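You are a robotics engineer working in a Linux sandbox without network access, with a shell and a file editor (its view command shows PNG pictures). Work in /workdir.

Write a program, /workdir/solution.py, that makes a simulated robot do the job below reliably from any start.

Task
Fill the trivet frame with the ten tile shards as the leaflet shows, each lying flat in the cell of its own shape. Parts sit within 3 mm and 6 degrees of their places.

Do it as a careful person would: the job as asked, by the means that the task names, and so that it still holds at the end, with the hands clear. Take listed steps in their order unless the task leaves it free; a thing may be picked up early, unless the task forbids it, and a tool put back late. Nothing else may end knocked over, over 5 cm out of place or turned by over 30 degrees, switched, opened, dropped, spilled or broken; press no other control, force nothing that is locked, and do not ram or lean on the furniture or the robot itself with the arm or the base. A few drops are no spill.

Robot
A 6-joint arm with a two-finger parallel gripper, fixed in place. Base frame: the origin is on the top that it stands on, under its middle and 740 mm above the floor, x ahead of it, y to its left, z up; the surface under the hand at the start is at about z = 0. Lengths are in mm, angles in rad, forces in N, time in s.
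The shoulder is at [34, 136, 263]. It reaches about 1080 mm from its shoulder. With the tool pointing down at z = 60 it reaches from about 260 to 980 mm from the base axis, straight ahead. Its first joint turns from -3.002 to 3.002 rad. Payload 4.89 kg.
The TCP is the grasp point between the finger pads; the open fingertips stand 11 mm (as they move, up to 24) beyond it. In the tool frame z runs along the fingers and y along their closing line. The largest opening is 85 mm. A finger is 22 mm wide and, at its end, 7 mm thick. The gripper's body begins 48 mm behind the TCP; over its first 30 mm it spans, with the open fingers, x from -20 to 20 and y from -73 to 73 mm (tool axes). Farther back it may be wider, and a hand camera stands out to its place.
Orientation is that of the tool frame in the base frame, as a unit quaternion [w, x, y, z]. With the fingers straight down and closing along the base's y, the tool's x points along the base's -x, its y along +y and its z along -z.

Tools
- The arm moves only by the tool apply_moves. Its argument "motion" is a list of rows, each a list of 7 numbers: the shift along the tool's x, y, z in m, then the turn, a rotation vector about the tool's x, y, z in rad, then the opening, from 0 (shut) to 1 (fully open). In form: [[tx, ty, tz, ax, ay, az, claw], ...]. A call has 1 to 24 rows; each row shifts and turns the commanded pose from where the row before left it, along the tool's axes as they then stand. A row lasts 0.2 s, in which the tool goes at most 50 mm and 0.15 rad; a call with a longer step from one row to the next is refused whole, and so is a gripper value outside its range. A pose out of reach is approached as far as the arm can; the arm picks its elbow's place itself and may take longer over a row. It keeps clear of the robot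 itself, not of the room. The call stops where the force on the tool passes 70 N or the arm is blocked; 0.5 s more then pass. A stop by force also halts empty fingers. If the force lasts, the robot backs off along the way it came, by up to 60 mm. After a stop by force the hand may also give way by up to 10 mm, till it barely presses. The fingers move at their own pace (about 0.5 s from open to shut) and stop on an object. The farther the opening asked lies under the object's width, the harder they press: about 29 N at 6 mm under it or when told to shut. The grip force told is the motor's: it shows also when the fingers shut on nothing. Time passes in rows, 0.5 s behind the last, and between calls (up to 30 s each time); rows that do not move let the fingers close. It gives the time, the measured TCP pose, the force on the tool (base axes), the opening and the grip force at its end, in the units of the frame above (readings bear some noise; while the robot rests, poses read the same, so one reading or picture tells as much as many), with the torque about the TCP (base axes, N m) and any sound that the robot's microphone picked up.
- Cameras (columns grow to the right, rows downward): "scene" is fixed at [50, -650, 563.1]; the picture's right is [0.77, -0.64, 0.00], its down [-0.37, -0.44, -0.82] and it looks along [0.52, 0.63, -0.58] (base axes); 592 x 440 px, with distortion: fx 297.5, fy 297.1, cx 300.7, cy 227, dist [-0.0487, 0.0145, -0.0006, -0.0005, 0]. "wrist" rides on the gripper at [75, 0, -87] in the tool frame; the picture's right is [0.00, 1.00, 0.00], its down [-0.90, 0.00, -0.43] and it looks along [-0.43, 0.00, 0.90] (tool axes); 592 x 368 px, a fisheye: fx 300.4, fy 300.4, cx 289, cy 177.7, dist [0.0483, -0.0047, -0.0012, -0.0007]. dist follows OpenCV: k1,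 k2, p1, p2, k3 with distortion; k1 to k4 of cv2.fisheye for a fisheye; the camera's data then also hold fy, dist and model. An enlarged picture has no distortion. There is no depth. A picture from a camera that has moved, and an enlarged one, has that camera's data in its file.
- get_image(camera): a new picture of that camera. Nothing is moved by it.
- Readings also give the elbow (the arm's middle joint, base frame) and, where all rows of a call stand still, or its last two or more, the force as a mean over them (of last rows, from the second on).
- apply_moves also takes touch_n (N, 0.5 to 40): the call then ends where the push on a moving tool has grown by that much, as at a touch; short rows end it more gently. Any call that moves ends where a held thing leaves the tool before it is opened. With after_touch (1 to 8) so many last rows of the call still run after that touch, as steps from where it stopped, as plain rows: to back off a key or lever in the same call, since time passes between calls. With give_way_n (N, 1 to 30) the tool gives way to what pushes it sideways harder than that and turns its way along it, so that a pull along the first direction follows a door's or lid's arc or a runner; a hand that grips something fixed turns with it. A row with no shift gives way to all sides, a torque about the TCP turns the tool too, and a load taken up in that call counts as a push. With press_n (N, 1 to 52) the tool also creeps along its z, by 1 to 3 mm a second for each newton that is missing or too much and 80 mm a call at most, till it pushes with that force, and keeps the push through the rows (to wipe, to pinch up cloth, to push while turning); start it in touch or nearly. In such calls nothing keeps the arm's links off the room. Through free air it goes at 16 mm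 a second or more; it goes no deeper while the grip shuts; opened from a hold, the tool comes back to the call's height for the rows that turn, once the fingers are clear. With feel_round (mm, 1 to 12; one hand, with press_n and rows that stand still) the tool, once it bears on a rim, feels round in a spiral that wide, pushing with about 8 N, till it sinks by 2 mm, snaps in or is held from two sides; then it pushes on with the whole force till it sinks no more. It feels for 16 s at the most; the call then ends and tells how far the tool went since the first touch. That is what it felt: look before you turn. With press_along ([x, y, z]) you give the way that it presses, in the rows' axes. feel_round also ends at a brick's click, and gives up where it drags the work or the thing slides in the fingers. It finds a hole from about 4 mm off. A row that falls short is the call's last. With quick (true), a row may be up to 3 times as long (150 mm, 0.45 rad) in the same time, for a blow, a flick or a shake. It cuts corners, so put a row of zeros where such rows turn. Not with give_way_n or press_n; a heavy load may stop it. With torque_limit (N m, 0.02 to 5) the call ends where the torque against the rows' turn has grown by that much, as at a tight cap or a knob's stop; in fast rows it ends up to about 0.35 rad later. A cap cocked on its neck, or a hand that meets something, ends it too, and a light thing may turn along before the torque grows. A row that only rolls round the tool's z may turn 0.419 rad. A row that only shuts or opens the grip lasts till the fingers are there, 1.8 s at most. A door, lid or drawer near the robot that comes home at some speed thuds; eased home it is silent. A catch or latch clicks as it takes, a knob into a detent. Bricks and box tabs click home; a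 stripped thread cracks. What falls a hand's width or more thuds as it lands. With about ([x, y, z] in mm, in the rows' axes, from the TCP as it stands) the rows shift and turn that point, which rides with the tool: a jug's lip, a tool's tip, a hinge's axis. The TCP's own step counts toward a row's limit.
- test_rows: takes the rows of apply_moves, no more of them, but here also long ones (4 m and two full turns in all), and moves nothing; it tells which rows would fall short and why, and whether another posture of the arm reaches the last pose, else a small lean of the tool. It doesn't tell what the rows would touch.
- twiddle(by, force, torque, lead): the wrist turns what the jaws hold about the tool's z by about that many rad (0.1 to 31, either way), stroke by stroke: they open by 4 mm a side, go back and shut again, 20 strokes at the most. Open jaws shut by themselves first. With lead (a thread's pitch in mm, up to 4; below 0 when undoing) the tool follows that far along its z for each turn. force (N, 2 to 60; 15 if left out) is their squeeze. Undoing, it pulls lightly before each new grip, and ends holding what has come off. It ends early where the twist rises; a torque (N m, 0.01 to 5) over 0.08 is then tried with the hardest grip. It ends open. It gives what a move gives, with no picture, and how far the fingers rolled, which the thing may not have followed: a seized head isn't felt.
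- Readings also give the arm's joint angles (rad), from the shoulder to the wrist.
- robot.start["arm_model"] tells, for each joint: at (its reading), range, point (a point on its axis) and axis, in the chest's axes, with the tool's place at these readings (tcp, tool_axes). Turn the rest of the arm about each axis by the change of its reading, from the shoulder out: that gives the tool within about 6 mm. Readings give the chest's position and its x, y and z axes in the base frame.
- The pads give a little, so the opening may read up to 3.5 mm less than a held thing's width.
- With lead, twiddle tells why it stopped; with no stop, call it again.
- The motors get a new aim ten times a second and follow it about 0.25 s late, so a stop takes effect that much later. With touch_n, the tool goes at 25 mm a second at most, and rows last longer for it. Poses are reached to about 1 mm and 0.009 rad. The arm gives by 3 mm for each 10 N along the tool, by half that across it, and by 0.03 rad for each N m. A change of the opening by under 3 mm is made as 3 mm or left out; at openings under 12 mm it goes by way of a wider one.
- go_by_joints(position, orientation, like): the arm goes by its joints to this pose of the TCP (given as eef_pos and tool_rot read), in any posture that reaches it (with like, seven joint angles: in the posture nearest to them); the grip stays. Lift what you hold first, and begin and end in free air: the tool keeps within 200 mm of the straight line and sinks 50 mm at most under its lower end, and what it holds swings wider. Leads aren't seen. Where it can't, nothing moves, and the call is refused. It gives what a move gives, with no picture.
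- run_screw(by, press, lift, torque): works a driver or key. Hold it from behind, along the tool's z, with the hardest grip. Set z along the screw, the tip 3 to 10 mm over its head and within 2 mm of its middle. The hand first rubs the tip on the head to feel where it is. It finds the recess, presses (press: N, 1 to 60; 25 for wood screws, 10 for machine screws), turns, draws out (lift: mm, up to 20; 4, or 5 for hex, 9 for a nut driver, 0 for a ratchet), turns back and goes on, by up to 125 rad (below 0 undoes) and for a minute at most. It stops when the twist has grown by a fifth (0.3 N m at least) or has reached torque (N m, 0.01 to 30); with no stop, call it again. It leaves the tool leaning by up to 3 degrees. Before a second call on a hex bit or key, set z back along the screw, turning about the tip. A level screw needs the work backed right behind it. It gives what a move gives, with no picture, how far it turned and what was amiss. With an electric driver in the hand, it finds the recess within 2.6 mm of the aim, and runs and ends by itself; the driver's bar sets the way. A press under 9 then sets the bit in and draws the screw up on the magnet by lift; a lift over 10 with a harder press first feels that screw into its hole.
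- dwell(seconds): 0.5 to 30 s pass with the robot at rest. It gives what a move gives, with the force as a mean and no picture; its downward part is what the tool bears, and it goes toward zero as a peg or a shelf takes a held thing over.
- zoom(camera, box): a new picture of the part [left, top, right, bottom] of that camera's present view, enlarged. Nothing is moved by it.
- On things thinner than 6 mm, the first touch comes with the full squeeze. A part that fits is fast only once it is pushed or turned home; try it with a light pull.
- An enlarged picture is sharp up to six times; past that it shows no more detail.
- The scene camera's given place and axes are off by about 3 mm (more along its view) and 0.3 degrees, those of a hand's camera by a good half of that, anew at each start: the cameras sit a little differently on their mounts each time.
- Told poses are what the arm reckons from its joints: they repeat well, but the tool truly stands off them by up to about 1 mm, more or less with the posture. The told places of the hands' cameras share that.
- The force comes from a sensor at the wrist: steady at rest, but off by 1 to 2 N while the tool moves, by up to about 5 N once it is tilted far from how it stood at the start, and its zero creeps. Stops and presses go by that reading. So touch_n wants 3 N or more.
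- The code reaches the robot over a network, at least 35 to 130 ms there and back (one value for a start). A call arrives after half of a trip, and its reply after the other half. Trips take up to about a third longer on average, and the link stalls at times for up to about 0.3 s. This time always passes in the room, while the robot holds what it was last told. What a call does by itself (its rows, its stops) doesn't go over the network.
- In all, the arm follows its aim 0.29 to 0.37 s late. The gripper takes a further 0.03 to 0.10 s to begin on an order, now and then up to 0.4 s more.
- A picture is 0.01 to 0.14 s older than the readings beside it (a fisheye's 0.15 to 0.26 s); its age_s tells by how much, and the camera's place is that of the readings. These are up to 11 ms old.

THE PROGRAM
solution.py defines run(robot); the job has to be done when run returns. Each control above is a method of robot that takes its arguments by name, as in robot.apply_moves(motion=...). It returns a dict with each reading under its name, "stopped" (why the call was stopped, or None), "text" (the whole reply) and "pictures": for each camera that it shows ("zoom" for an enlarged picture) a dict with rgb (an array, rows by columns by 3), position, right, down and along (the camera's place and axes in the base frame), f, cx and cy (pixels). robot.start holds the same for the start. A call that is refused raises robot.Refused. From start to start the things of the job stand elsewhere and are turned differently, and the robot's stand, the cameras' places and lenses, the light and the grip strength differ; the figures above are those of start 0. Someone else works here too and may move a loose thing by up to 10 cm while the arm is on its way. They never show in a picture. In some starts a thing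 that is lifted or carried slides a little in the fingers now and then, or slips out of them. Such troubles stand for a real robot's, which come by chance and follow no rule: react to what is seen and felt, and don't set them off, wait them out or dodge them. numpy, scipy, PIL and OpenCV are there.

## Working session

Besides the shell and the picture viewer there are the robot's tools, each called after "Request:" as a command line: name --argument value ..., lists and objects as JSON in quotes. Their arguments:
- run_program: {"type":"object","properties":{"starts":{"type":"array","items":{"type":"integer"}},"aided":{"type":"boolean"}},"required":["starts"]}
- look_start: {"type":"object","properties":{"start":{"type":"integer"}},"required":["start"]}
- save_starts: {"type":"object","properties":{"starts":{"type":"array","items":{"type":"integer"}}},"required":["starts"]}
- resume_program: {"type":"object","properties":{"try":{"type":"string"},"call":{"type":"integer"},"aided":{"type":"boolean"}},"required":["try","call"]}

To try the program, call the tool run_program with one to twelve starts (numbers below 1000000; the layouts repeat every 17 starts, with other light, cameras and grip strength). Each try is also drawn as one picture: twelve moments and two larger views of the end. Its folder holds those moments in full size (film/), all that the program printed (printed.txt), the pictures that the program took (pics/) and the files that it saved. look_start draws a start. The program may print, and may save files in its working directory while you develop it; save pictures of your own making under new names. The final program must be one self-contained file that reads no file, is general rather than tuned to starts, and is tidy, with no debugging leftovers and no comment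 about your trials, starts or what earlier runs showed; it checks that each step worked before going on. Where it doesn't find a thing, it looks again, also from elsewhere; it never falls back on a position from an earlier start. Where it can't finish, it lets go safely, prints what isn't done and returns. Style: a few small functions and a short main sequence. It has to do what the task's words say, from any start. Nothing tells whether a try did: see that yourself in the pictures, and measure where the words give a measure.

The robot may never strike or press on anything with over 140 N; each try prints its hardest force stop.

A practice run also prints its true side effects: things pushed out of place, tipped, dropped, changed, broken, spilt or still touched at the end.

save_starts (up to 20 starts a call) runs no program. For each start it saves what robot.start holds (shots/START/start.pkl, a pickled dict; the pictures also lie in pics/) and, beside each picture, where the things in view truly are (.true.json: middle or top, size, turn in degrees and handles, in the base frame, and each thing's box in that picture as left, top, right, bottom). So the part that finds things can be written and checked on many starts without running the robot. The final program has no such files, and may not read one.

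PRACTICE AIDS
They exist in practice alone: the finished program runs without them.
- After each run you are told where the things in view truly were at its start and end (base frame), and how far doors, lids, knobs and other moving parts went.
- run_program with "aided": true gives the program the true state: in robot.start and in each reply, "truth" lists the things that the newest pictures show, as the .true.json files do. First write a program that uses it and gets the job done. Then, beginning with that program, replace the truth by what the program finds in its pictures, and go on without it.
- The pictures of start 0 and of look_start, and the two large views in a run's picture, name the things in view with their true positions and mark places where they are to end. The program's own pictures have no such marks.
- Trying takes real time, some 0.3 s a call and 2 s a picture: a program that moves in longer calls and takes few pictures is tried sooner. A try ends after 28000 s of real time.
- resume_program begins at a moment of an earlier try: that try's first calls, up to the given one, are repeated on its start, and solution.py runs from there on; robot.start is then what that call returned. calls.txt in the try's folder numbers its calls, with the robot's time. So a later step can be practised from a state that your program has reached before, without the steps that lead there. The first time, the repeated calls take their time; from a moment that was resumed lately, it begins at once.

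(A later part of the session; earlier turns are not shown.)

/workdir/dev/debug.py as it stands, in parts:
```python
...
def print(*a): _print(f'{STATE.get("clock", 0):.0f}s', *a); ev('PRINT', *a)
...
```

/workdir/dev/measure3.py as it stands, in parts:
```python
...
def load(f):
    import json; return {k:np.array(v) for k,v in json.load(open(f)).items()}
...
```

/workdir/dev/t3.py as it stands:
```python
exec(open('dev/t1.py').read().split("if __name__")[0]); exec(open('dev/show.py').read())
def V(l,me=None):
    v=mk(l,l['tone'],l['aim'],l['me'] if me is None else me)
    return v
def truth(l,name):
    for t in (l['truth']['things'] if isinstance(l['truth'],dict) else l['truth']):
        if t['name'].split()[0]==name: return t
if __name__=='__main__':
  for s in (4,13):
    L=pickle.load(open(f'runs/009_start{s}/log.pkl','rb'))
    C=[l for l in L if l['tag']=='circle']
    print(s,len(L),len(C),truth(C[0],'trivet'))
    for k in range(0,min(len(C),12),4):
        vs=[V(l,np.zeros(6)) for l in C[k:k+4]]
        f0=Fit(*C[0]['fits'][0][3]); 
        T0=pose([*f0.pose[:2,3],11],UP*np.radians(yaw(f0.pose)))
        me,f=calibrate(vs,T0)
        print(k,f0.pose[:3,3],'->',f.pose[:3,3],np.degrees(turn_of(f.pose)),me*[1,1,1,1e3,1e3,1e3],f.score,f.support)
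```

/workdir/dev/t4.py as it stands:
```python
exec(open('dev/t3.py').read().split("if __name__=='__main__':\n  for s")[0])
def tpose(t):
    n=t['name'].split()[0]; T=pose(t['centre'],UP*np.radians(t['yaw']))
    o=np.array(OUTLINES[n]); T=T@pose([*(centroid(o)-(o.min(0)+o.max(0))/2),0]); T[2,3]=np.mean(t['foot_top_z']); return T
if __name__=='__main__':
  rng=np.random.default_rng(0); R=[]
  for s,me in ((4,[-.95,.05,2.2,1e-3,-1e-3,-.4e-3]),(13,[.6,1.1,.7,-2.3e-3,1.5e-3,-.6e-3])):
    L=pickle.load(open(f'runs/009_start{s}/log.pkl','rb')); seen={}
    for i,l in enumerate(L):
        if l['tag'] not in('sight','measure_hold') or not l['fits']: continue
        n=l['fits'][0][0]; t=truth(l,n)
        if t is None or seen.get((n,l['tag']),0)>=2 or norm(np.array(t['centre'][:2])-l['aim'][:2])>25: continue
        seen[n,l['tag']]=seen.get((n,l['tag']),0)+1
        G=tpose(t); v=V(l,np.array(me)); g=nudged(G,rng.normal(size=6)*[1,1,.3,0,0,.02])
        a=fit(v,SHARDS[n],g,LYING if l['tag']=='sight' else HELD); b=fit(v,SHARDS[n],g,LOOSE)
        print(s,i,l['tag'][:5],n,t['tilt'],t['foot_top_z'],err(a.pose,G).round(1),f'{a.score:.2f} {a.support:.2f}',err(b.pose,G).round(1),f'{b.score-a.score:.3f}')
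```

```bash
cd /workdir && cat src/b_vision.py
```

```text
# ---------------------------------------------------------------- seeing

Fit = namedtuple("Fit", "pose score support")     # support: the share of the outline that shows

# Spreads of a fit: shifts along and turns about x, y and z.
LYING = np.array([3, 3, 0.3, 0.004, 0.004, 0.08])
SEATED = np.array([1, 1, 0.3, 0.004, 0.004, 0.025])
HELD = np.array([1.2, 1.2, 0.5, 0.02, 0.02, 0.03])
UNMOVED = np.array([0.5, 0.5, 0.4, 0.001, 0.001, 0.003])
LOOSE = np.array([4, 4, 4, 0.12, 0.12, 0.12])


def blurred(image, sigma):
    return cv2.GaussianBlur(image, (0, 0), sigma)


def tone_of(rgb):
    return np.log(rgb.astype(np.float32) + 12) @ TONE_AXES.T


def odds_of(tone, line):
    """How likely each of these tones is for a thing whose colour ranges along a line."""
    tone, line, misses = tone / TONE_SPREAD, np.float32(line) / TONE_SPREAD, []
    for a, b in zip(line, line[1:]):
        along = np.clip((tone - a) @ (b - a) / ((b - a) @ (b - a)), 0, 1)
        misses.append(((tone - a - along[..., None] * (b - a)) ** 2).sum(-1))
    return (1 + np.min(misses, axis=0) / 6) ** -4


def camera_pose(picture):
    T = np.eye(4)
    T[:3] = np.array([picture[key] for key in ("right", "down", "along", "position")]).T
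    return pose(T[:3, 3], turn_of(T))


class View:
    """An undistorted picture of the hand camera, with a mask of what is not hidden in it."""

    def __init__(self, picture, tool, opening, mount_error, table_tone, aim):
        self.rgb = picture["rgb"].astype(np.float32)
        self.f, self.centre = picture["f"], np.array([picture["cx"], picture["cy"]])
        self.tool, self.told = tool, camera_pose(picture)
        self.camera = self.corrected(mount_error)
        self.scale = self.f / max(place(inv(self.camera), [aim])[0, 2], 60)     # pixels per mm at the aim
        self.free = np.zeros(self.rgb.shape[:2], np.uint8)
        self.free[3:-3, 3:-3] = 1
        for hull in hand_hulls(opening):
            self.hide(place(tool, hull))
        self.hide(grid(*PLATE))
        self.table_tone = self.commonest_tone() if table_tone is None else table_tone
        self.cache = {}

    def corrected(self, mount_error):
        """The camera's pose, given its shift and turn on the mount in the tool's axes."""
        return nudged(self.told, (mount_error.reshape(2, 3) @ self.tool[:3, :3].T).ravel())

    def project(self, points, camera=None):
        camera = self.camera if camera is None else camera
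        local = (points - camera[:3, 3]) @ camera[:3, :3]
        return local[..., :2] / np.maximum(local[..., 2:], 1.0) * self.f + self.centre

    def hide(self, points):
        """Mask the convex hull of these points."""
        points = np.concatenate([points * t + points[:, None] * (1 - t) for t in (0.15, 0.3, 0.5)], 1)
        points = points[(points - self.camera[:3, 3]) @ self.camera[:3, 2] > 5]
        if len(points) < 3:
            return
        hull = cv2.convexHull(np.int32(np.clip(self.project(points), -20000, 20000)))
        cv2.fillConvexPoly(self.free, hull, 0)
        cv2.polylines(self.free, [hull], True, 0, 5)

    def read(self, image, pixels):
        """Values of an image of this view at the pixels nearest to these."""
        rows, columns = image.shape[:2]
        return image[np.clip(pixels[..., 1] + 0.5, 0, rows - 1).astype(int),
                     np.clip(pixels[..., 0] + 0.5, 0, columns - 1).astype(int)]

    def commonest_tone(self):
        """The table's colour: that of most of what is smooth and not dark."""
        tone = tone_of(blurred(self.rgb, 1.5))
        light = tone[..., 0]
        smooth = (blurred(abs(light - blurred(light, 4)), 4) < 0.02) & (self.free > 0)
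        return np.median(tone[smooth & (light > np.percentile(light[smooth], 75) - 0.4)], axis=0)

    def likeness(self, name):
        """For each pixel, from 0 to 1, how much its colour is that of the named part, or of "clay".

        The name "odd" stands for what looks neither like the lit table nor like any shard.
        """
        def plain(tone):
            return np.exp(-0.5 * ((tone / [0.25, 0.08, 0.1]) ** 2).sum(-1))

        if "likeness" not in self.cache:
            tone = tone_of(cv2.pyrDown(self.rgb)) - self.table_tone
            weight = plain(tone) * self.free[::2, ::2]
            sums = cv2.resize(np.dstack([tone * weight[..., None], weight]), None, fx=0.125, fy=0.125,
                              interpolation=cv2.INTER_AREA)
            sums = cv2.resize(blurred(sums, 3.5 * self.scale), weight.shape[::-1])
            tone = np.float32(tone - sums[..., :3] / (sums[..., 3:] + 0.03))
            odds = {key: odds_of(tone, line) for key, line in TONES.items()}
            odds["odd"] = (odds["table"] + odds["frame"] + 0.02) * np.float32(1 - plain(1.5 * tone))
            total = sum(odds[key] for key in TONES) + 0.02
            self.cache["likeness"] = {key: value / total for key, value in odds.items()}
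            self.cache["likeness"]["clay"] = 1 - total / (total + odds_of(tone, CLAY))
        if name not in self.cache:
            self.cache[name] = cv2.pyrUp(self.cache["likeness"][name], dstsize=self.free.shape[::-1])
        return self.cache[name]

    def edge_tensor(self, blur):
        """Products of the colour gradients at this blur (mm), scaled to about 1 on a clear edge."""
        if blur not in self.cache:
            sigma = max(1.0, blur * self.scale)
            level = blurred(np.log(self.rgb + 12), sigma) * sigma * 2.5
            dy, dx = np.gradient(level, axis=(0, 1))
            tensor = np.dstack([(dx * dx).sum(-1), (dx * dy).sum(-1), (dy * dy).sum(-1)])
            reach = np.ones((int(3 * sigma) | 1,) * 2, np.uint8)
            peak = cv2.dilate(np.sqrt(tensor[..., 0] + tensor[..., 2]), reach)
            self.cache[blur] = tensor / (peak[..., None] + 0.08) ** 2
        return self.cache[blur]


def marks_in(view, slab, poses):
    """The slab's edge samples at each pose: their pixels, their outward normals and their weights.

    The weight is 1 on the silhouette, less between two faces that show, and 0 on hidden edges.
    """
    eye = place(inv(poses), view.camera[None, :3, 3])[:, 0]
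    facing = (eye @ slab.normals.T - slab.offsets) / norm(eye, axis=1, keepdims=True)
    facing = np.sort(facing[:, slab.marks[:, 6:].astype(int)])
    weight = np.where(facing[..., 0] > 0, np.minimum(2 * facing[..., 0], 0.4), facing[..., 1] > 0)
    pixels = view.project(place(poses, slab.marks[:, :3]))
    along = unit(view.project(place(poses, slab.marks[:, :3] + slab.marks[:, 3:6])) - pixels)
    normal = along[..., ::-1] * [-1, 1]
    outward = ((pixels - view.project(poses[:, None, :3, 3])) * normal).sum(-1, keepdims=True)
    return pixels, normal * np.sign(outward), weight


def shows_clay(view, poses):
    return ((view.camera - poses)[..., :3, 3] * poses[..., :3, 2]).sum(-1) < 0


def match(view, slab, poses, blur):
    """How well the slab, at each of these poses, explains the edges and colours in the view."""
    def colour(at):
        glaze, clay = (view.read(view.likeness(name), at) for name in (slab.name, "clay"))
        return np.where(view.read(view.free, at), np.where(bare, clay, glaze), 0.3)

    bare = shows_clay(view, poses)[:, None]
    pixels, normal, weight = marks_in(view, slab, poses)
    c, s = normal[..., 0], normal[..., 1]
    xx, xy, yy = np.moveaxis(view.read(view.edge_tensor(blur), pixels), -1, 0)
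    across = abs(xx * c * c + 2 * xy * c * s + yy * s * s)
    edge = np.maximum(np.sqrt(across) - np.sqrt(abs(xx + yy - across)), 0)
    edge = np.where(view.read(view.free, pixels), edge, 0.3)
    spill = np.average(colour(pixels + normal * 3 * view.scale), 1, (weight == 1) + 1e-6)
    fill = colour(view.project(place(poses, np.where(bare[..., None], [1, 1, -1], 1) * slab.inner))).mean(1)
    return np.average(edge, 1, weight + 1e-6) + 0.4 * (fill - spill)


def climb(score, T, spread, rounds=6, count=200):
    """Cross-entropy search for the best-scoring pose within about spread of T."""
    random = np.random.default_rng(0)
    mean, shape, best = np.zeros(6), np.eye(6), np.zeros(6)
    for _ in range(rounds):
        steps = np.r_[[best], random.multivariate_normal(mean, shape, count)]
        scores = score(nudged(T, steps * spread)) - 0.005 * (steps ** 2).sum(1)
        elite = steps[np.argsort(-scores)[:count // 10]]
        best, mean, shape = elite[0], elite.mean(0), 0.7 * np.cov(elite.T) + 0.3 * shape
    return nudged(T, best * spread)


ACROSS = np.linspace(-8, 8, 321)      # where, in mm across an edge, colour steps are sampled


def profiles(view, slab, state, x):
    """Colour steps across the slab's edges, and how the edges move across with each unknown in x.

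    state(x) gives the slab's pose and the camera's. Also returns the samples' weights.
    """
    T, view.camera = state(x)
    pixels, normal, weight = (values[0] for values in marks_in(view, slab, T[None]))
    moves = [view.project(place(moved, slab.marks[:, :3]), camera) - pixels
             for moved, camera in map(state, x + 1e-3 * np.eye(len(x)))]
    slopes = (np.array(moves) * normal).sum(-1).T / 1e-3 / view.scale
    along = normal[:, None, ::-1] * [1, -1]
    at = pixels[:, None] + ACROSS[:, None] * view.scale * normal[:, None]
    level = blurred(np.log(view.rgb + 12), 0.8)
    step = np.mean([side * cv2.remap(level, np.float32(at + side * 0.6 * normal[:, None] + k * along), None,
                                     cv2.INTER_CUBIC) for side in (-1, 1) for k in range(-4, 5, 2)], axis=0)
    step = 2 * norm(step, axis=-1)
    step = step / (step + 0.5 * step.max(1, keepdims=True) + 0.04)
    colour = view.read(view.likeness("clay" if shows_clay(view, T) else slab.name), at)
    step[:, 25:-25] += 0.2 * (weight[:, None] == 1) * (colour[:, :-50] - colour[:, 50:])
    free = view.read(view.free, at) > 0
    used = (weight > 0) & free[:, abs(ACROSS) < 1].all(1)
    return (step * free)[used], slopes[used], weight[used]


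def align(steps, slopes, weight, x):
    """The unknowns near x, and not far from zero, that put the most edge samples on colour steps."""
    random = np.random.default_rng(0)
    share, rows = weight / max(weight.sum(), 30), np.arange(len(steps))
    crowd = np.zeros((1, len(x)))
    for size in np.geomspace(2.0, 0.03, 18):
        shape = inv(slopes.T * share @ slopes * len(x) / size ** 2 + np.eye(len(x)) / min(size, 1))
        crowd = np.r_[crowd, np.resize(crowd, (600, len(x))) + random.multivariate_normal(0 * x, shape, 600)]
        table = gaussian_filter1d(steps, 0.4 * size / 0.05)
        at = np.clip(np.round((crowd @ slopes.T - ACROSS[0]) / 0.05), 0, len(ACROSS) - 1).astype(int)
        scores = table[rows, at] @ share - ((x + crowd) ** 2).sum(1) / 200
        order = np.argsort(-scores)[:50]
        crowd, hits = crowd[order], steps[rows, at[order[0]]]
    outline = weight == 1
    return x + crowd[0], scores.max(), (hits[outline] > 0.25).sum() / max(outline.sum(), 12)


def aligned(views, slab, state, x):
    """Align the slab in several views at once; state(view, x) gives its pose and that view's camera."""
    found = [profiles(view, slab, partial(state, view), x) for view in views]
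    return align(*map(np.concatenate, zip(*found)), x)


def fit(views, slab, guess, spread):
    """The slab's best pose within about spread of a guess."""
    def state(view, x):
        return nudged(guess, x * spread), view.camera

    def score(poses):
        return np.mean([match(view, slab, poses, 1.2) for view in views], axis=0)

    starts = np.zeros(6), change(guess, climb(score, guess, spread)) / spread
    x = max((aligned(views, slab, state, x) for x in starts), key=lambda found: found[1])[0]
    x, *quality = aligned(views, slab, state, x)
    return Fit(nudged(guess, x * spread), *quality)


def is_sure(found):
    return found.support > 0.75 and found.score > 0.4


def likelier(expected, loose, margin):
    """Of two fits the expected one, unless the pictures prefer the other by a margin."""
    return expected if expected.score > loose.score - margin else loose


def calibrate(views, rough):
    """The camera's error on its mount, and the frame's pose, that agree best with views from all round."""
    mount_spread = np.array([1.5, 1.5, 1.5, 0.005, 0.005, 0.005])
    frame_spread = np.array([4, 4, 0.2, 0.001, 0.001, 0.02])
    frame = FRAME.laid(fit(views[:1], FRAME, rough, LOOSE * [1, 1, 0.3, 0.03, 0.03, 0.7]).pose)

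    def state(view, x):
        return nudged(frame, x[6:] * frame_spread), view.corrected(x[:6] * mount_spread)

    x = np.zeros(12)
    for _ in range(4):
        x, *quality = aligned(views, FRAME, state, x)
    return x[:6] * mount_spread, Fit(state(views[0], x)[0], *quality)


def spots(views, slab, around, reach, height, clay=0.0):
    """Places within reach of a point where the slab's colour, or that much clay, shows in its size."""
    cell, size = 4.0, slab.radius
    axis = np.arange(-reach - 1.5 * size, reach + 1.5 * size, cell)
    points = grid(axis + around[0], axis + around[1], [height])
    total, count = 0.0, 0.0
    for view in views:
        pixels = view.project(points)
        free = view.read(view.free, pixels)
        colour = view.read(view.likeness(slab.name) + 0.25 * view.likeness("odd")
                           + clay * view.likeness("clay"), pixels)
        total, count = total + colour * free, count + free
    colour = np.float32(total / np.maximum(count, 1)).reshape(len(axis), -1)
    half = np.arange(-int(1.5 * size / cell), int(1.5 * size / cell) + 1)
    r = np.hypot(half, half[:, None]) * cell / size
    body = (r > 0.57) & (r < 0.88) if slab.name == "frame" else r < 0.5
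    beside = (r < 0.45) | (r > 1.05) & (r < 1.3) if slab.name == "frame" else (r > 1.1) & (r < 1.5)
    score = cv2.filter2D(colour, -1, body / body.sum() - beside / beside.sum())
    peaks = ((score == cv2.dilate(score, np.ones((15, 15)))) & (score > 0.08)).ravel()
    peaks &= norm(points[:, :2] - around[:2], axis=1) < reach
    return points[peaks][np.argsort(-score.ravel()[peaks])]


def best_turn(view, slab, rest, reach):
    """The best match among all turns about the vertical, and shifts within reach, of a pose."""
    shifts = np.linspace(-reach, reach, 7)
    poses = nudged(rest, grid(shifts, shifts, [0], [0], [0], np.radians(np.arange(0, 360, 6))))
    scores = match(view, slab, poses, reach / 5)
    best = poses[np.argmax(scores)]
    spread = np.array([reach / 4, reach / 4, 0, 0, 0, 0.05])
    return climb(lambda near: match(view, slab, near, 0.8), best, spread, 4, 150)


def tumbled(views, slab, spot, floors):
    """The likeliest poses of a slab that has come to rest near a spot, on one of these floors, any way up."""
    def score(poses, blur):
        return np.mean([match(view, slab, poses, blur) for view in views], axis=0)

    random, count = np.random.default_rng(0), 16000
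    ups = slab.normals[[0, 1, 2, 3, 8, 8, 9, 9]].repeat(count // 8, 0)
    ups = unit(ups + random.normal(size=ups.shape) * random.choice([1e-3, 0.2, 0.5], (count, 1)))
    poses = (pose(spot + 9 * random.normal(size=ups.shape), np.outer(random.uniform(0, 2 * np.pi, count), UP))
             @ pose(turn=unit(np.cross(ups, UP)) * np.arccos(ups[:, 2:])))
    poses[:, 2, 3] = random.choice(floors, count) - (ups @ slab.corners.T).min(1)
    for blur, keep, tries in (3.0, 300, 12), (3.0, 100, 24), (2.0, 30, 60), (2.0, 10, 100), (1.2, 2, 200):
        poses = poses[np.argsort(-score(poses, blur))[:keep]].repeat(tries, 0)
        steps = random.normal(size=(len(poses), 6)) * LOOSE * blur / 4
        steps[::tries] = 0
        poses = nudged(poses, steps)
        poses = poses[np.arange(keep) * tries + score(poses, blur).reshape(keep, tries).argmax(1)]
    return poses


def find_leaflet(views, around):
    """Pose of the leaflet that faces a point, from the light and dark of its print, or None."""
    dark = np.float32([list(row) for row in PRINT])
    dark = (dark - blurred(dark, 2.5)).ravel()
    points = sheet_points(grid(np.arange(290, 0, -20), np.arange(-200, 201, 20))[:, ::-1])
    lights = [tone_of(view.rgb)[..., 0] for view in views]
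    shades = [blurred(light, 60 * view.scale) - blurred(light, 9 * view.scale)
              for view, light in zip(views, lights)]

    def score(poses, every=1):
        at, printed, sums = place(poses, points[::every]), dark[::every], np.zeros((3, len(poses)))
        for view, shade in zip(views, shades):
            pixels = view.project(at)
            free, seen = view.read(view.free, pixels), view.read(shade, pixels)
            sums += [(free * product).mean(1) for product in (seen * printed, seen ** 2, printed ** 2)]
        return sums[0] / np.sqrt((sums[1] + 0.04) * (sums[2] + 1.0))

    steps = grid(np.arange(-300, 301, 20), np.arange(180, 620, 20), [0])
    poses = np.concatenate([pose([*around[:2], 0], UP * yaw) @ pose(steps)
                            for yaw in np.radians(np.arange(0, 360, 8))])
    scores = np.concatenate([score(part, 4) for part in np.array_split(poses, 20)])
    found = np.array([climb(score, poses[i], np.array([10, 10, 0, 0, 0, 0.07]), 5, 120)
                      for i in np.argsort(-scores)[:12]])
    scores = score(found)
    return found[np.argmax(scores)] if scores.max() > 0.58 else None
```

Request:
run_program --starts '[110,209,507,511,115,316]' --aided true

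```text
start 110: the program ran to its end; ended at 951 s after 724 calls; force stops 0; side effects: none; picture: runs/015_start110/film.png
truly, at the start (base frame, mm): trivet frame middle [355.0, -585.0, 11.0], turned -6.0 degrees; red tile shard middle [147.0, -529.0, 9.0], turned -102.0 degrees; purple tile shard middle [320.0, -896.0, 9.0], turned -33.0 degrees; white tile shard middle [149.0, -257.0, 9.0], turned 167.0 degrees; green tile shard middle [528.0, -303.0, 9.0], turned 114.0 degrees; grey tile shard middle [113.0, -632.0, 9.0], turned -2.0 degrees; yellow tile shard middle [312.0, -365.0, 9.0], turned -33.0 degrees; black tile shard middle [428.0, -406.0, 9.0], turned 88.0 degrees; blue tile shard middle [364.0, -759.0, 9.0], turned 73.0 degrees; orange tile shard middle [520.0, -436.0, 9.0], turned -84.0 degrees; pink tile shard middle [201.0, -755.0, 9.0], turned -12.0 degrees
truly, at the end (base frame, mm): trivet frame middle [355.0, -585.0, 11.0], turned -6.0 degrees; red tile shard middle [305.0, -526.0, 25.0], turned -4.0 degrees; purple tile shard middle [353.0, -535.0, 25.0], turned -5.0 degrees; white tile shard middle [409.0, -537.0, 25.0], turned -6.0 degrees; green tile shard middle [398.0, -566.0, 25.0], turned -6.0 degrees; grey tile shard middle [296.0, -575.0, 25.0], turned -7.0 degrees; yellow tile shard middle [336.0, -582.0, 25.0], turned -5.0 degrees; black tile shard middle [390.0, -599.0, 25.0], turned -5.0 degrees; blue tile shard middle [305.0, -631.0, 25.0], turned -6.0 degrees; orange tile shard middle [364.0, -636.0, 25.0], turned -6.0 degrees; pink tile shard middle [404.0, -643.0, 25.0], turned -4.0 degrees; leaflet middle [680.0, -509.0, 133.0], turned -91.0 degrees
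951s All ten shards lie in their cells.

start 209: the program ran to its end; ended at 917 s after 686 calls; force stops 0; side effects: none; picture: runs/015_start209/film.png
truly, at the start (base frame, mm): trivet frame middle [453.0, -200.0, 11.0], turned -177.0 degrees; red tile shard middle [275.0, -323.0, 9.0], turned 14.0 degrees; purple tile shard middle [153.0, -276.0, 9.0], turned -125.0 degrees; white tile shard middle [714.0, -158.0, 9.0], turned 138.0 degrees; green tile shard middle [665.0, -438.0, 9.0], turned -1.0 degrees; grey tile shard middle [242.0, -146.0, 9.0], turned 66.0 degrees; yellow tile shard middle [508.0, -353.0, 9.0], turned 111.0 degrees; black tile shard middle [400.0, -363.0, 9.0], turned -100.0 degrees; blue tile shard middle [293.0, -241.0, 9.0], turned -8.0 degrees; orange tile shard middle [427.0, -18.0, 9.0], turned 23.0 degrees; pink tile shard middle [342.0, 11.0, 9.0], turned 80.0 degrees
truly, at the end (base frame, mm): trivet frame middle [453.0, -200.0, 11.0], turned -177.0 degrees; red tile shard middle [511.0, -251.0, 25.0], turned -177.0 degrees; purple tile shard middle [464.0, -248.0, 25.0], turned -177.0 degrees; white tile shard middle [407.0, -255.0, 25.0], turned -177.0 degrees; green tile shard middle [414.0, -225.0, 25.0], turned -177.0 degrees; grey tile shard middle [514.0, -201.0, 25.0], turned -177.0 degrees; yellow tile shard middle [473.0, -201.0, 25.0], turned -178.0 degrees; black tile shard middle [416.0, -191.0, 25.0], turned -178.0 degrees; blue tile shard middle [496.0, -149.0, 25.0], turned -177.0 degrees; orange tile shard middle [439.0, -151.0, 25.0], turned -177.0 degrees; pink tile shard middle [398.0, -151.0, 25.0], turned -177.0 degrees; leaflet middle [366.0, -566.0, 133.0], turned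 179.0 degrees
58s green shard: the fingers did not close on it
150s white shard: dropped on purpose
279s purple shard: dropped on purpose
406s black shard: dropped on purpose
500s yellow shard: dropped on purpose
591s grey shard: dropped on purpose
716s pink shard: dropped on purpose
820s orange shard: dropped on purpose
917s All ten shards lie in their cells.

start 507: the program ran to its end; ended at 621 s after 504 calls; force stops 0; side effects: none; picture: runs/015_start507/film.png
truly, at the start (base frame, mm): trivet frame middle [363.0, -530.0, 11.0], turned -91.0 degrees; red tile shard middle [203.0, -444.0, 9.0], turned 34.0 degrees; purple tile shard middle [396.0, -212.0, 9.0], turned -5.0 degrees; white tile shard middle [545.0, -678.0, 9.0], turned -21.0 degrees; green tile shard middle [369.0, -824.0, 9.0], turned -178.0 degrees; grey tile shard middle [311.0, -349.0, 9.0], turned 82.0 degrees; yellow tile shard middle [177.0, -703.0, 9.0], turned -92.0 degrees; black tile shard middle [184.0, -556.0, 9.0], turned -154.0 degrees; blue tile shard middle [540.0, -436.0, 9.0], turned 26.0 degrees; orange tile shard middle [448.0, -891.0, 9.0], turned -171.0 degrees; pink tile shard middle [584.0, -580.0, 9.0], turned 3.0 degrees; leaflet middle [14.0, -588.0, 133.0], turned 90.0 degrees
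truly, at the end (base frame, mm): trivet frame middle [407.0, -460.0, 11.0], turned -98.0 degrees; red tile shard middle [467.0, -414.0, 25.0], turned -98.0 degrees; purple tile shard middle [456.0, -460.0, 25.0], turned -98.0 degrees; white tile shard middle [453.0, -516.0, 25.0], turned -98.0 degrees; green tile shard middle [424.0, -503.0, 25.0], turned -98.0 degrees; grey tile shard middle [419.0, -401.0, 25.0], turned -98.0 degrees; yellow tile shard middle [411.0, -441.0, 25.0], turned -98.0 degrees; black tile shard middle [391.0, -495.0, 25.0], turned -98.0 degrees; blue tile shard middle [365.0, -408.0, 25.0], turned -99.0 degrees; orange tile shard middle [356.0, -466.0, 25.0], turned -99.0 degrees; pink tile shard middle [349.0, -505.0, 25.0], turned -98.0 degrees; leaflet middle [14.0, -588.0, 133.0], turned 90.0 degrees
77s green shard: the frame has moved
419s grey shard: the frame has moved
525s orange shard: there is no free way
620s All ten shards lie in their cells.

start 511: the program ran to its end; ended at 677 s after 523 calls; force stops 0; side effects: none; picture: runs/015_start511/film.png
truly, at the start (base frame, mm): trivet frame middle [380.0, -477.0, 11.0], turned -180.0 degrees; red tile shard middle [344.0, -738.0, 9.0], turned -122.0 degrees; purple tile shard middle [194.0, -861.0, 9.0], turned -124.0 degrees; white tile shard middle [39.0, -273.0, 9.0], turned 127.0 degrees; green tile shard middle [496.0, -170.0, 9.0], turned -127.0 degrees; grey tile shard middle [247.0, -639.0, 9.0], turned 16.0 degrees; yellow tile shard middle [432.0, -329.0, 9.0], turned 61.0 degrees; black tile shard middle [73.0, -478.0, 9.0], turned 173.0 degrees; blue tile shard middle [158.0, -725.0, 9.0], turned 115.0 degrees; orange tile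 shard middle [267.0, -163.0, 9.0], turned 131.0 degrees; pink tile shard middle [239.0, -537.0, 9.0], turned 115.0 degrees
truly, at the end (base frame, mm): trivet frame middle [423.0, -493.0, 11.0], turned 175.0 degrees; red tile shard middle [472.0, -551.0, 25.0], turned 175.0 degrees; purple tile shard middle [426.0, -542.0, 25.0], turned 175.0 degrees; white tile shard middle [369.0, -541.0, 25.0], turned 175.0 degrees; green tile shard middle [381.0, -512.0, 25.0], turned 175.0 degrees; grey tile shard middle [483.0, -502.0, 25.0], turned 175.0 degrees; yellow tile shard middle [442.0, -497.0, 25.0], turned 174.0 degrees; black tile shard middle [388.0, -480.0, 25.0], turned 175.0 degrees; blue tile shard middle [472.0, -449.0, 25.0], turned 175.0 degrees; orange tile shard middle [415.0, -442.0, 25.0], turned 175.0 degrees; pink tile shard middle [375.0, -437.0, 25.0], turned 174.0 degrees; leaflet middle [625.0, -506.0, 133.0], turned -89.0 degrees
78s green shard: the frame has moved
173s white shard: there is no free way
288s black shard: there is no free way
378s grey shard: the frame has moved
544s orange shard: there is no free way
677s All ten shards lie in their cells.

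start 115: the program ran to its end; ended at 907 s after 661 calls; force stops 0; side effects: none; picture: runs/015_start115/film.png
truly, at the start (base frame, mm): trivet frame middle [576.0, -257.0, 11.0], turned 179.0 degrees; red tile shard middle [421.0, -267.0, 9.0], turned -37.0 degrees; purple tile shard middle [353.0, -367.0, 9.0], turned -107.0 degrees; white tile shard middle [765.0, -173.0, 9.0], turned -17.0 degrees; green tile shard middle [844.0, -353.0, 9.0], turned -174.0 degrees; grey tile shard middle [445.0, -403.0, 9.0], turned -77.0 degrees; yellow tile shard middle [706.0, -423.0, 9.0], turned 66.0 degrees; black tile shard middle [732.0, -310.0, 9.0], turned -105.0 degrees; blue tile shard middle [580.0, -420.0, 9.0], turned -156.0 degrees; orange tile shard middle [556.0, -38.0, 9.0], turned -39.0 degrees; pink tile shard middle [346.0, -236.0, 9.0], turned -162.0 degrees
truly, at the end (base frame, mm): trivet frame middle [576.0, -257.0, 11.0], turned 178.0 degrees; red tile shard middle [629.0, -311.0, 25.0], turned 178.0 degrees; purple tile shard middle [582.0, -306.0, 25.0], turned 178.0 degrees; white tile shard middle [526.0, -308.0, 25.0], turned 177.0 degrees; green tile shard middle [534.0, -279.0, 25.0], turned 178.0 degrees; grey tile shard middle [636.0, -262.0, 25.0], turned 179.0 degrees; yellow tile shard middle [596.0, -259.0, 25.0], turned 179.0 degrees; black tile shard middle [539.0, -245.0, 25.0], turned 178.0 degrees; blue tile shard middle [623.0, -208.0, 25.0], turned 177.0 degrees; orange tile shard middle [562.0, -207.0, 25.0], turned 179.0 degrees; pink tile shard middle [524.0, -202.0, 25.0], turned 179.0 degrees; leaflet middle [569.0, -576.0, 133.0], turned -179.0 degrees
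489s pink shard: stopped in row 5: the held thing left the tool
907s All ten shards lie in their cells.

start 316: the program crashed; ended at 2055 s after 1522 calls; force stops 0; side effects: none; picture: runs/015_start316/film.png
truly, at the start (base frame, mm): trivet frame middle [513.0, -331.0, 11.0], turned 177.0 degrees; red tile shard middle [259.0, -507.0, 9.0], turned -163.0 degrees; purple tile shard middle [241.0, -434.0, 9.0], turned 139.0 degrees; white tile shard middle [693.0, -300.0, 9.0], turned 86.0 degrees; green tile shard middle [679.0, -421.0, 9.0], turned -27.0 degrees; grey tile shard middle [236.0, -346.0, 9.0], turned 95.0 degrees; yellow tile shard middle [548.0, -130.0, 9.0], turned 113.0 degrees; black tile shard middle [806.0, -287.0, 9.0], turned -139.0 degrees; blue tile shard middle [332.0, -426.0, 9.0], turned -39.0 degrees; orange tile shard middle [458.0, -505.0, 9.0], turned -84.0 degrees; pink tile shard middle [328.0, -122.0, 9.0], turned -91.0 degrees
truly, at the end (base frame, mm): trivet frame middle [513.0, -331.0, 11.0], turned 177.0 degrees; red tile shard middle [566.0, -387.0, 25.0], turned 178.0 degrees; purple tile shard middle [518.0, -380.0, 25.0], turned 178.0 degrees; white tile shard middle [463.0, -383.0, 25.0], turned 178.0 degrees; green tile shard middle [472.0, -353.0, 25.0], turned 178.0 degrees; grey tile shard middle [574.0, -338.0, 25.0], turned 177.0 degrees; yellow tile shard middle [533.0, -334.0, 25.0], turned 177.0 degrees; black tile shard middle [477.0, -319.0, 25.0], turned 177.0 degrees; blue tile shard middle [561.0, -283.0, 25.0], turned 177.0 degrees; orange tile shard middle [503.0, -280.0, 25.0], turned 178.0 degrees; pink tile shard middle [462.0, -277.0, 25.0], turned 177.0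 degrees
144s white shard: dropped on purpose
183s white shard: stopped in row 4: the held thing left the tool
219s white shard: the fingers met something
280s red shard: dropped on purpose
345s black shard: dropped on purpose
410s yellow shard: dropped on purpose
540s grey shard: dropped on purpose
661s orange shard: dropped on purpose
997s green shard: it is not to be seen
1195s green shard: it is not to be seen
1433s green shard: it is not to be seen
1659s green shard: it is not to be seen
1864s green shard: it is not to be seen
Traceback (most recent call last):
  File "solution.py", line 1385, in run
    try: _run(robot)
         ~~~~^^^^^^^
  File "solution.py", line 1318, in run
    install(bench, name)
    ~~~~~~~^^^^^^^^^^^^^
  File "solution.py", line 1309, in install
    bench.seek(name)
    ~~~~~~~~~~^^^^^^
  File "solution.py", line 1362, in g
    ev(f.__name__, *[x for x in a if isinstance(x, str)], a[0].arm.tool[:3, 3], a[0].arm.opening); r = f(*a, **k)
                                                                                                       ~^^^^^^^^^
  File "solution.py", line 968, in seek
    for guess in self.clues(name):
                 ~~~~~~~~~~^^^^^^
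  File "solution.py", line 963, in clues
    views = list(self.overlook(np.array(station)))
  File "solution.py", line 834, in overlook
    yield self.look((arm.tool @ self.mount)[:3, 3] * [1, 1, 0], 500)
          ~~~~~~~~~^^^^^^^^^^^^^^^^^^^^^^^^^^^^^^^^^^^^^^^^^^^^^^^^^
  File "solution.py", line 1447, in look2
    if time.time() - T0 > 2400: raise SystemError('time cap')
                                ^^^^^^^^^^^^^^^^^^^^^^^^^^^^^
SystemError: time cap
```

```bash
cd /workdir && cat dev/ev.sh; awk '$1>=760 && $1<=1010' runs/015_start316/events.txt | cut -c1-200 | head -70
```

```text
#!/bin/bash
# brief of unusual events in the given run
for d in /workdir/runs/$1*; do echo "== $(basename $d)"; grep -E "PRINT|FAULT|STOP|FORCE|SOUND|sight.*LOOSE|examine |cpu|set_aside|push_in|make_room|survey|seek|pick .*tilt ([1-9]|[1-9][0-9])\.|topple|turn_over" $d/events.txt | cut -c1-${2:-170} | head -${3:-40}; done
  760   #150 frame [ 0.2 -0.4 -0.4] 0.45 0.86
  760   #151 measure_hold blue [ 561.2 -278.2   51.6] yaw 177.9 tilt 0.5 d [-0.3  1.2 -0.1] [-0.6 -0.1  0.3] near 0.64 far 0.65 sup 1.00  T0[43, 60]
  765 release at [ 0.3 -0.2  4.8 -0.  -0.1  0.1] tips z 32.0
  770   #152 sight blue [ 561.8 -279.6   24.6] yaw 177.1 tilt 0.0 d [0.3 0.1 0.2] [-0.   0.  -0.3] near 0.59 far 0.63 sup 1.00  T0[16, 33]
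  788   #153 inspect green [ 472.2 -350.    24.7] yaw 177.3 tilt 0.0 d [-0.3  0.7  0.2] [-0. -0.  0.] near 0.42 far 0.47 sup 0.73  T0[16, 33]
  788   #153 inspect white [ 458.2 -381.7   24.7] yaw 177.4 tilt 0.0 d [0.1 1.1 0.2] [0.  0.  0.1] near 0.39 far 0.46 sup 0.64  T0[16, 33]
  788   #153 inspect purple [ 518.9 -380.4   24.6] yaw 177.2 tilt 0.1 d [1.1 1.5 0.1] [-0.   0.1 -0.1] near 0.40 far 0.47 sup 0.67  T0[16, 33]
  788   #153 inspect red [ 564.  -386.1   27. ] yaw 177.6 tilt 5.5 d [-0.8  1.8  2.5] [-0.1 -5.5  0.3] near 0.39 far 0.47 sup 0.82 LOOSE T0[16, 33]
  788   #153 inspect black [ 472.1 -315.3   27.6] yaw 175.9 tilt 7.7 d [ 1.5 -0.6  3.1] [ 5.5  5.3 -1.6] near 0.37 far 0.46 sup 0.84 LOOSE T0[16, 33]
  788   #153 inspect yellow [ 534.4 -331.8   24.6] yaw 177.4 tilt 0.0 d [-0.   0.8  0.1] [-0.  -0.   0.1] near 0.40 far 0.47 sup 0.66  T0[16, 33]
  788   #153 inspect grey [ 573.5 -336.    24.5] yaw 177.3 tilt 0.1 d [-1.2  0.2  0. ] [-0.1 -0.  -0. ] near 0.39 far 0.45 sup 0.62  T0[16, 33]
  788   #153 inspect pink [ 455.6 -274.8   24.6] yaw 177.2 tilt 0.0 d [-1.  -1.7  0.1] [-0.  -0.  -0.1] near 0.39 far 0.43 sup 0.64  T0[16, 33]
  788   #153 inspect orange [ 504.  -280.    24.5] yaw 177.5 tilt 0.0 d [-0.2 -0.7  0. ] [ 0.  -0.   0.2] near 0.42 far 0.48 sup 0.65  T0[16, 33]
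  788   #153 inspect blue [ 560.2 -281.1   24.6] yaw 177.1 tilt 0.0 d [-1.1 -1.2  0.1] [-0.  -0.  -0.2] near 0.40 far 0.46 sup 0.69  T0[16, 33]
  788 seek green [ 513.  -330.   105.9] 85.3
  815 examine green [ 472.5 -351.   220.3] 85.3
  829   #162 <genexpr> green [ 479.4 -343.     8.5] yaw 18.9 tilt 0.0 d [ -4.3   4.4 -11.5] [ 0.  -0.  18.9] near 0.25 far 0.22 sup 0.36  T0[16, 33]
  829   #162 <genexpr> green [ 474.2 -349.9   24.9] yaw 177.5 tilt 0.1 d [-0.1  1.4 -2.4] [ 5.8  1.  -1.1] near 0.37 far 0.44 sup 0.67  T0[16, 33]
  829   #162 <genexpr> green [ 474.2 -349.9   24.9] yaw 177.5 tilt 0.1 d [ 1.6  0.7 -1.4] [0.  2.  1.1] near 0.37 far 0.45 sup 0.67  T0[16, 33]
  829 examine green [ 483.5 -348.   115. ] 85.3
  853   #167 <genexpr> green [ 430.2 -254.     8.5] yaw 11.4 tilt 0.0 d [ -5.5  -2.6 -11.5] [-0.   0.  11.4] near 0.24 far 0.19 sup 0.40  T0[16, 33]
  853   #167 <genexpr> green [ 476.8 -245.6   17.3] yaw 178.8 tilt 90.0 d [ -5.4  -2.8 -12.3] [ -5.6 -17.2  -0.6] near 0.26 far 0.30 sup 0.49  T0[16, 33]
  853   #167 <genexpr> green [ 472.3 -245.3   17.3] yaw 178.1 tilt 90.0 d [  2.2  -2.4 -13.9] [ -6.1 -23.   -1.5] near 0.27 far 0.29 sup 0.53  T0[16, 33]
  853 examine green [ 435.5 -251.3  115. ] 85.3
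  876   #172 <genexpr> green [ 564.2 -419.     8.5] yaw 9.6 tilt 0.0 d [ -7.5  -3.6 -11.5] [0.  0.  9.6] near 0.19 far 0.18 sup 0.26  T0[16, 33]
  876   #172 <genexpr> green [ 611.7 -390.2   37.5] yaw 90.2 tilt 103.6 d [-1.  -2.7  0.1] [-2.5  4.2 -0.5] near 0.16 far 0.25 sup 0.39 LOOSE T0[16, 33]
  876   #172 <genexpr> green [ 617.5 -364.    15.4] yaw -93.7 tilt 90.0 d [  3.4   8.6 -13.5] [32.1 10.2  2.4] near 0.17 far 0.24 sup 0.29  T0[16, 33]
  914 examine green [ 500.  -329.4  480.4] 85.3
  930   #185 <genexpr> green [ 607.1 -266.1    8.5] yaw -74.2 tilt 0.0 d [-5.8 -1.4  0. ] [ 0.  -0.  10.4] near 0.21 far 0.20 sup 0.38  T0[16, 33]
  963 examine green [600.  101.6 480.7] 85.3
  979   #198 <genexpr> green [ 572.9 -247.5    8.5] yaw -12.5 tilt 0.0 d [-5.5  5.5  0. ] [-0.   0.  -0.1] near 0.20 far 0.21 sup 0.30  T0[16, 33]
  997 PRINT green shard: it is not to be seen
  997 recover [400.2 420.5 480.5] 85.3
  999 seek green [400.2 420.4 480.4] 85.3
 1004 examine green [ 472.4 -349.8  219.4] 85.3
```

```bash
cd /workdir && grep -n -B6 -A2 "no free way" runs/015_start511/events.txt | cut -c1-200; grep -n -B4 -A2 "no free way" runs/015_start507/events.txt | cut -c1-200; cat dev/ov.py
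```

```text
22-  157   #32 measure_hold green [ 333.5 -509.9   52.4] yaw 174.7 tilt 0.3 d [-0.3  0.1  0.2] [ 0.2 -0.1 -0. ] near 0.56 far 0.58 sup 1.00  T0[43, 61]
23-  163 release at [ 0.9 -0.1  0.4 -0.1 -0.3 -0.1] tips z 27.9
24-  168   #33 sight green [ 334.5 -510.4   24.6] yaw 174.7 tilt 0.0 d [ 1.4 -0.1  0.1] [ 0.  -0.1 -0.1] near 0.61 far 0.63 sup 1.00  T0[16, 33]
25-  173   #34 sight white [  34.8 -272.2    8.5] yaw 127.6 tilt 0.0 d [ 2.  -0.1  0. ] [-0.  -0.   1.1] near 0.65 far 0.66 sup 1.00  T0[0, 17]
26-  173 make_room white [  43.3 -289.4   74.6] 85.3
27-  173 stroke [  34.8 -272.2   11. ] [ -0. -30.   0.]
28:  173 PRINT white shard: there is no free way
29-  173 recover [  43.3 -289.4   74.6] 85.3
30-  180   #35 sight white [  34.9 -271.9    8.5] yaw 127.5 tilt 0.0 d [0.1 0.3 0. ] [ 0.  -0.  -0.1] near 0.65 far 0.66 sup 1.00  T0[0, 17]
--
58-  272   #51 measure_hold red [ 423.  -550.7   51.5] yaw 174.8 tilt 0.2 d [-0.8  0.8  0.2] [-0.  -0.  -0.1] near 0.55 far 0.55 sup 1.00  T0[43, 60]
59-  278 release at [-0.2 -0.3 -0.2 -0.2 -0.1  0. ] tips z 26.9
60-  284   #52 sight red [ 423.8 -552.4   24.8] yaw 174.7 tilt 0.2 d [ 0.1 -0.8  0.3] [-0.1  0.2 -0.1] near 0.57 far 0.62 sup 1.00  T0[16, 33]
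61-  288   #53 sight black [  67.9 -475.9    8.5] yaw 173.6 tilt 0.0 d [0.1 1.9 0. ] [-0. -0.  0.] near 0.62 far 0.63 sup 0.88  T0[0, 17]
62-  288 make_room black [  75.9 -478.2   80.5] 85.3
63-  288 stroke [  67.9 -475.9   11. ] [ -0. -30.   0.]
64:  288 PRINT black shard: there is no free way
65-  288 recover [  75.9 -478.2   80.5] 85.3
66-  294   #54 sight black [  68.  -475.8    8.5] yaw 173.6 tilt 0.0 d [0.1 0.1 0. ] [ 0. -0.  0.] near 0.62 far 0.63 sup 0.94  T0[0, 17]
--
116-  529   #100 measure_hold pink [ 370.1 -434.8   51.6] yaw 175.3 tilt 0.1 d [ 0.4 -0.3  0.1] [ 0.1 -0.1  0.5] near 0.57 far 0.58 sup 1.00  T0[43, 60]
117-  534 release at [ 0.4 -0.   5.5  0.  -0.1 -0. ] tips z 32.6
118-  540   #101 sight pink [ 370.6 -434.3   24.6] yaw 174.4 tilt 0.2 d [0.6 0.2 0.2] [ 0.  -0.2 -0.7] near 0.51 far 0.56 sup 0.96  T0[16, 33]
119-  544   #102 sight orange [ 269.6 -164.8    8.5] yaw 131.2 tilt 0.0 d [ 3.2 -0.4  0. ] [0.  0.  1.4] near 0.67 far 0.67 sup 1.00  T0[0, 17]
120-  544 make_room orange [ 265.9 -163.5   74.8] 85.3
121-  544 stroke [ 269.6 -164.8   11. ] [ 21.2 -21.2   0. ]
122:  544 PRINT orange shard: there is no free way
123-  544 recover [ 265.9 -163.5   74.8] 85.3
124-  550   #103 sight orange [ 269.6 -164.7    8.5] yaw 131.2 tilt 0.0 d [-0.   0.1  0. ] [ 0.  0. -0.] near 0.66 far 0.67 sup 1.00  T0[0, 17]
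110-  521   #99 sight pink [ 345.6 -509.8   24.8] yaw -97.9 tilt 0.0 d [0.1 0.1 0.3] [-0.   0.   0.1] near 0.56 far 0.59 sup 0.98  T0[16, 33]
111-  525   #100 sight orange [ 450.4 -890.4    8.5] yaw -170.6 tilt 0.0 d [-0.8 -3.1  0. ] [-0.   0.  -1.3] near 0.65 far 0.65 sup 1.00  T0[0, 17]
112-  525 make_room orange [ 454.8 -872.4   75.5] 85.2
113-  525 stroke [ 450.4 -890.4   11. ] [-15.  26.   0.]
114:  525 PRINT orange shard: there is no free way
115-  525 recover [ 454.8 -872.4   75.5] 85.2
116-  531   #101 sight orange [ 450.7 -889.8    8.5] yaw -170.6 tilt 0.0 d [0.3 0.6 0. ] [ 0. -0.  0.] near 0.66 far 0.66 sup 1.00  T0[0, 17]
# usage: ov.py run_dir idx[:fitno] ...   overlays of logged fits
exec(open('dev/t4.py').read().split("if __name__=='__main__':\n  rng")[0])
if __name__=='__main__':
    L=pickle.load(open(f'runs/{sys.argv[1]}/log.pkl','rb')); ims=[]
    for a in sys.argv[2:]:
        i,*k=map(int,a.split(':')); l=L[i]; v=V(l)
        if not k: ims.append(cv2.copyMakeBorder(draw(v),0,max(0,v.rgb.shape[1]-v.rgb.shape[0]),0,max(0,v.rgb.shape[0]-v.rgb.shape[1]),0)); print(i,l['tag'],len(l['fits'])); continue
        n,g,sp,f=l['fits'][k[0]]; pr=FRAME if n=='frame' else SHARDS[n]
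        t=truth(l,n) if l['truth'] and n!='frame' else None
        print(a,l['tag'],n,f[0][:3,3],f[1:],t and (t['tilt'],t['foot_top_z'],err(f[0],tpose(t))))
        ims.append(overlay(v,pr,f[0],25))
    sheet(ims,'view/a.png',min(3,len(ims)),640)
```

```bash
cd /workdir && cat dev/t4.py | head -60; python3 - <<'E'
import pickle, numpy as np
np.set_printoptions(precision=2, suppress=True, linewidth=170)
L=pickle.load(open('runs/015_start316/log.pkl','rb'))
last=None
for i,l in enumerate(L[:170]):
    if last is None or not np.allclose(last,l['me']):
        print(i,l['tag'],l['me']*[1,1,1,1e3,1e3,1e3], None if l['frame'] is None else l['frame'][:3,3]); last=l['me']
for i in range(152,163): print(i,L[i]['tag'],L[i]['p'])
E
grep -n "frame\b" runs/015_start316/events.txt | head -20 | cut -c1-200
```

```text
exec(open('dev/t3.py').read().split("if __name__=='__main__':\n  for s")[0])
def tpose(t):
    n=t['name'].split()[0]; T=pose(t['centre'],UP*np.radians(t['yaw']))
    o=np.array(OUTLINES[n]); T=T@pose([*(centroid(o)-(o.min(0)+o.max(0))/2),0]); T[2,3]=np.mean(t['foot_top_z']); return T
if __name__=='__main__':
  rng=np.random.default_rng(0); R=[]
  for s,me in ((4,[-.95,.05,2.2,1e-3,-1e-3,-.4e-3]),(13,[.6,1.1,.7,-2.3e-3,1.5e-3,-.6e-3])):
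    L=pickle.load(open(f'runs/009_start{s}/log.pkl','rb')); seen={}
    for i,l in enumerate(L):
        if l['tag'] not in('sight','measure_hold') or not l['fits']: continue
        n=l['fits'][0][0]; t=truth(l,n)
        if t is None or seen.get((n,l['tag']),0)>=2 or norm(np.array(t['centre'][:2])-l['aim'][:2])>25: continue
        seen[n,l['tag']]=seen.get((n,l['tag']),0)+1
        G=tpose(t); v=V(l,np.array(me)); g=nudged(G,rng.normal(size=6)*[1,1,.3,0,0,.02])
        a=fit(v,SHARDS[n],g,LYING if l['tag']=='sight' else HELD); b=fit(v,SHARDS[n],g,LOOSE)
        print(s,i,l['tag'][:5],n,t['tilt'],t['foot_top_z'],err(a.pose,G).round(1),f'{a.score:.2f} {a.support:.2f}',err(b.pose,G).round(1),f'{b.score-a.score:.3f}')
0 overlook [0. 0. 0. 0. 0. 0.] None
13 sight [ 2.51  0.48 -4.09 -0.78  1.48 -0.23] [ 512.77 -329.66   10.93]
161 clues [ 0.54 -0.85 -1.6  -1.04  0.8   0.32] [ 512.47 -329.72   10.99]
152 sight [ 569.3 -278.8  100.4]
153 circle [ 513.1 -329.9  106.5]
154 circle [ 513.4 -329.6  191. ]
155 circle [ 513.5 -329.5  191.1]
156 circle [ 512.6 -330.   105.7]
157 circle [ 512.6 -329.8  105.6]
158 circle [ 512.8 -329.7  191. ]
159 circle [ 513.  -329.7  190.5]
160 circle [ 513.  -330.   105.9]
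161 clues [ 472.5 -351.   220.3]
162 examine [ 483.6 -347.4  120.1]
2:   43 frame [ 512.8 -329.7   10.9] yaw 177.4 tilt 0.0 mount [ 2.5  0.5 -4.1 -0.8  1.5 -0.2] leaflet [ 464.9 -673.6    0. ] yaw 177.7 tilt 0.0
16:  119   #27 frame [-0.   0.  -0.3] 0.61 1.00
50:  234   #48 frame [ 0.6  0.2 -0.1] 0.55 0.97
58:  257   #53 frame [ 0.1 -0.  -0.1] 0.64 1.00
78:  324   #66 frame [-0.1 -0.2 -0.1] 0.51 0.95
98:  386   #79 frame [0.4 0.  0.2] 0.58 1.00
100:  388   #81 frame [-0.1 -0.  -0.1] 0.62 1.00
124:  484   #99 frame [-0.1 -0.1  0. ] 0.60 1.00
148:  581   #117 frame [-0.5 -0.3 -0. ] 0.59 1.00
156:  606   #122 frame [ 0.  -0.9 -0.1] 0.53 1.00
184:  734   #145 frame [ 0.2  0.  -0.2] 0.55 1.00
192:  760   #150 frame [ 0.2 -0.4 -0.4] 0.45 0.86
```

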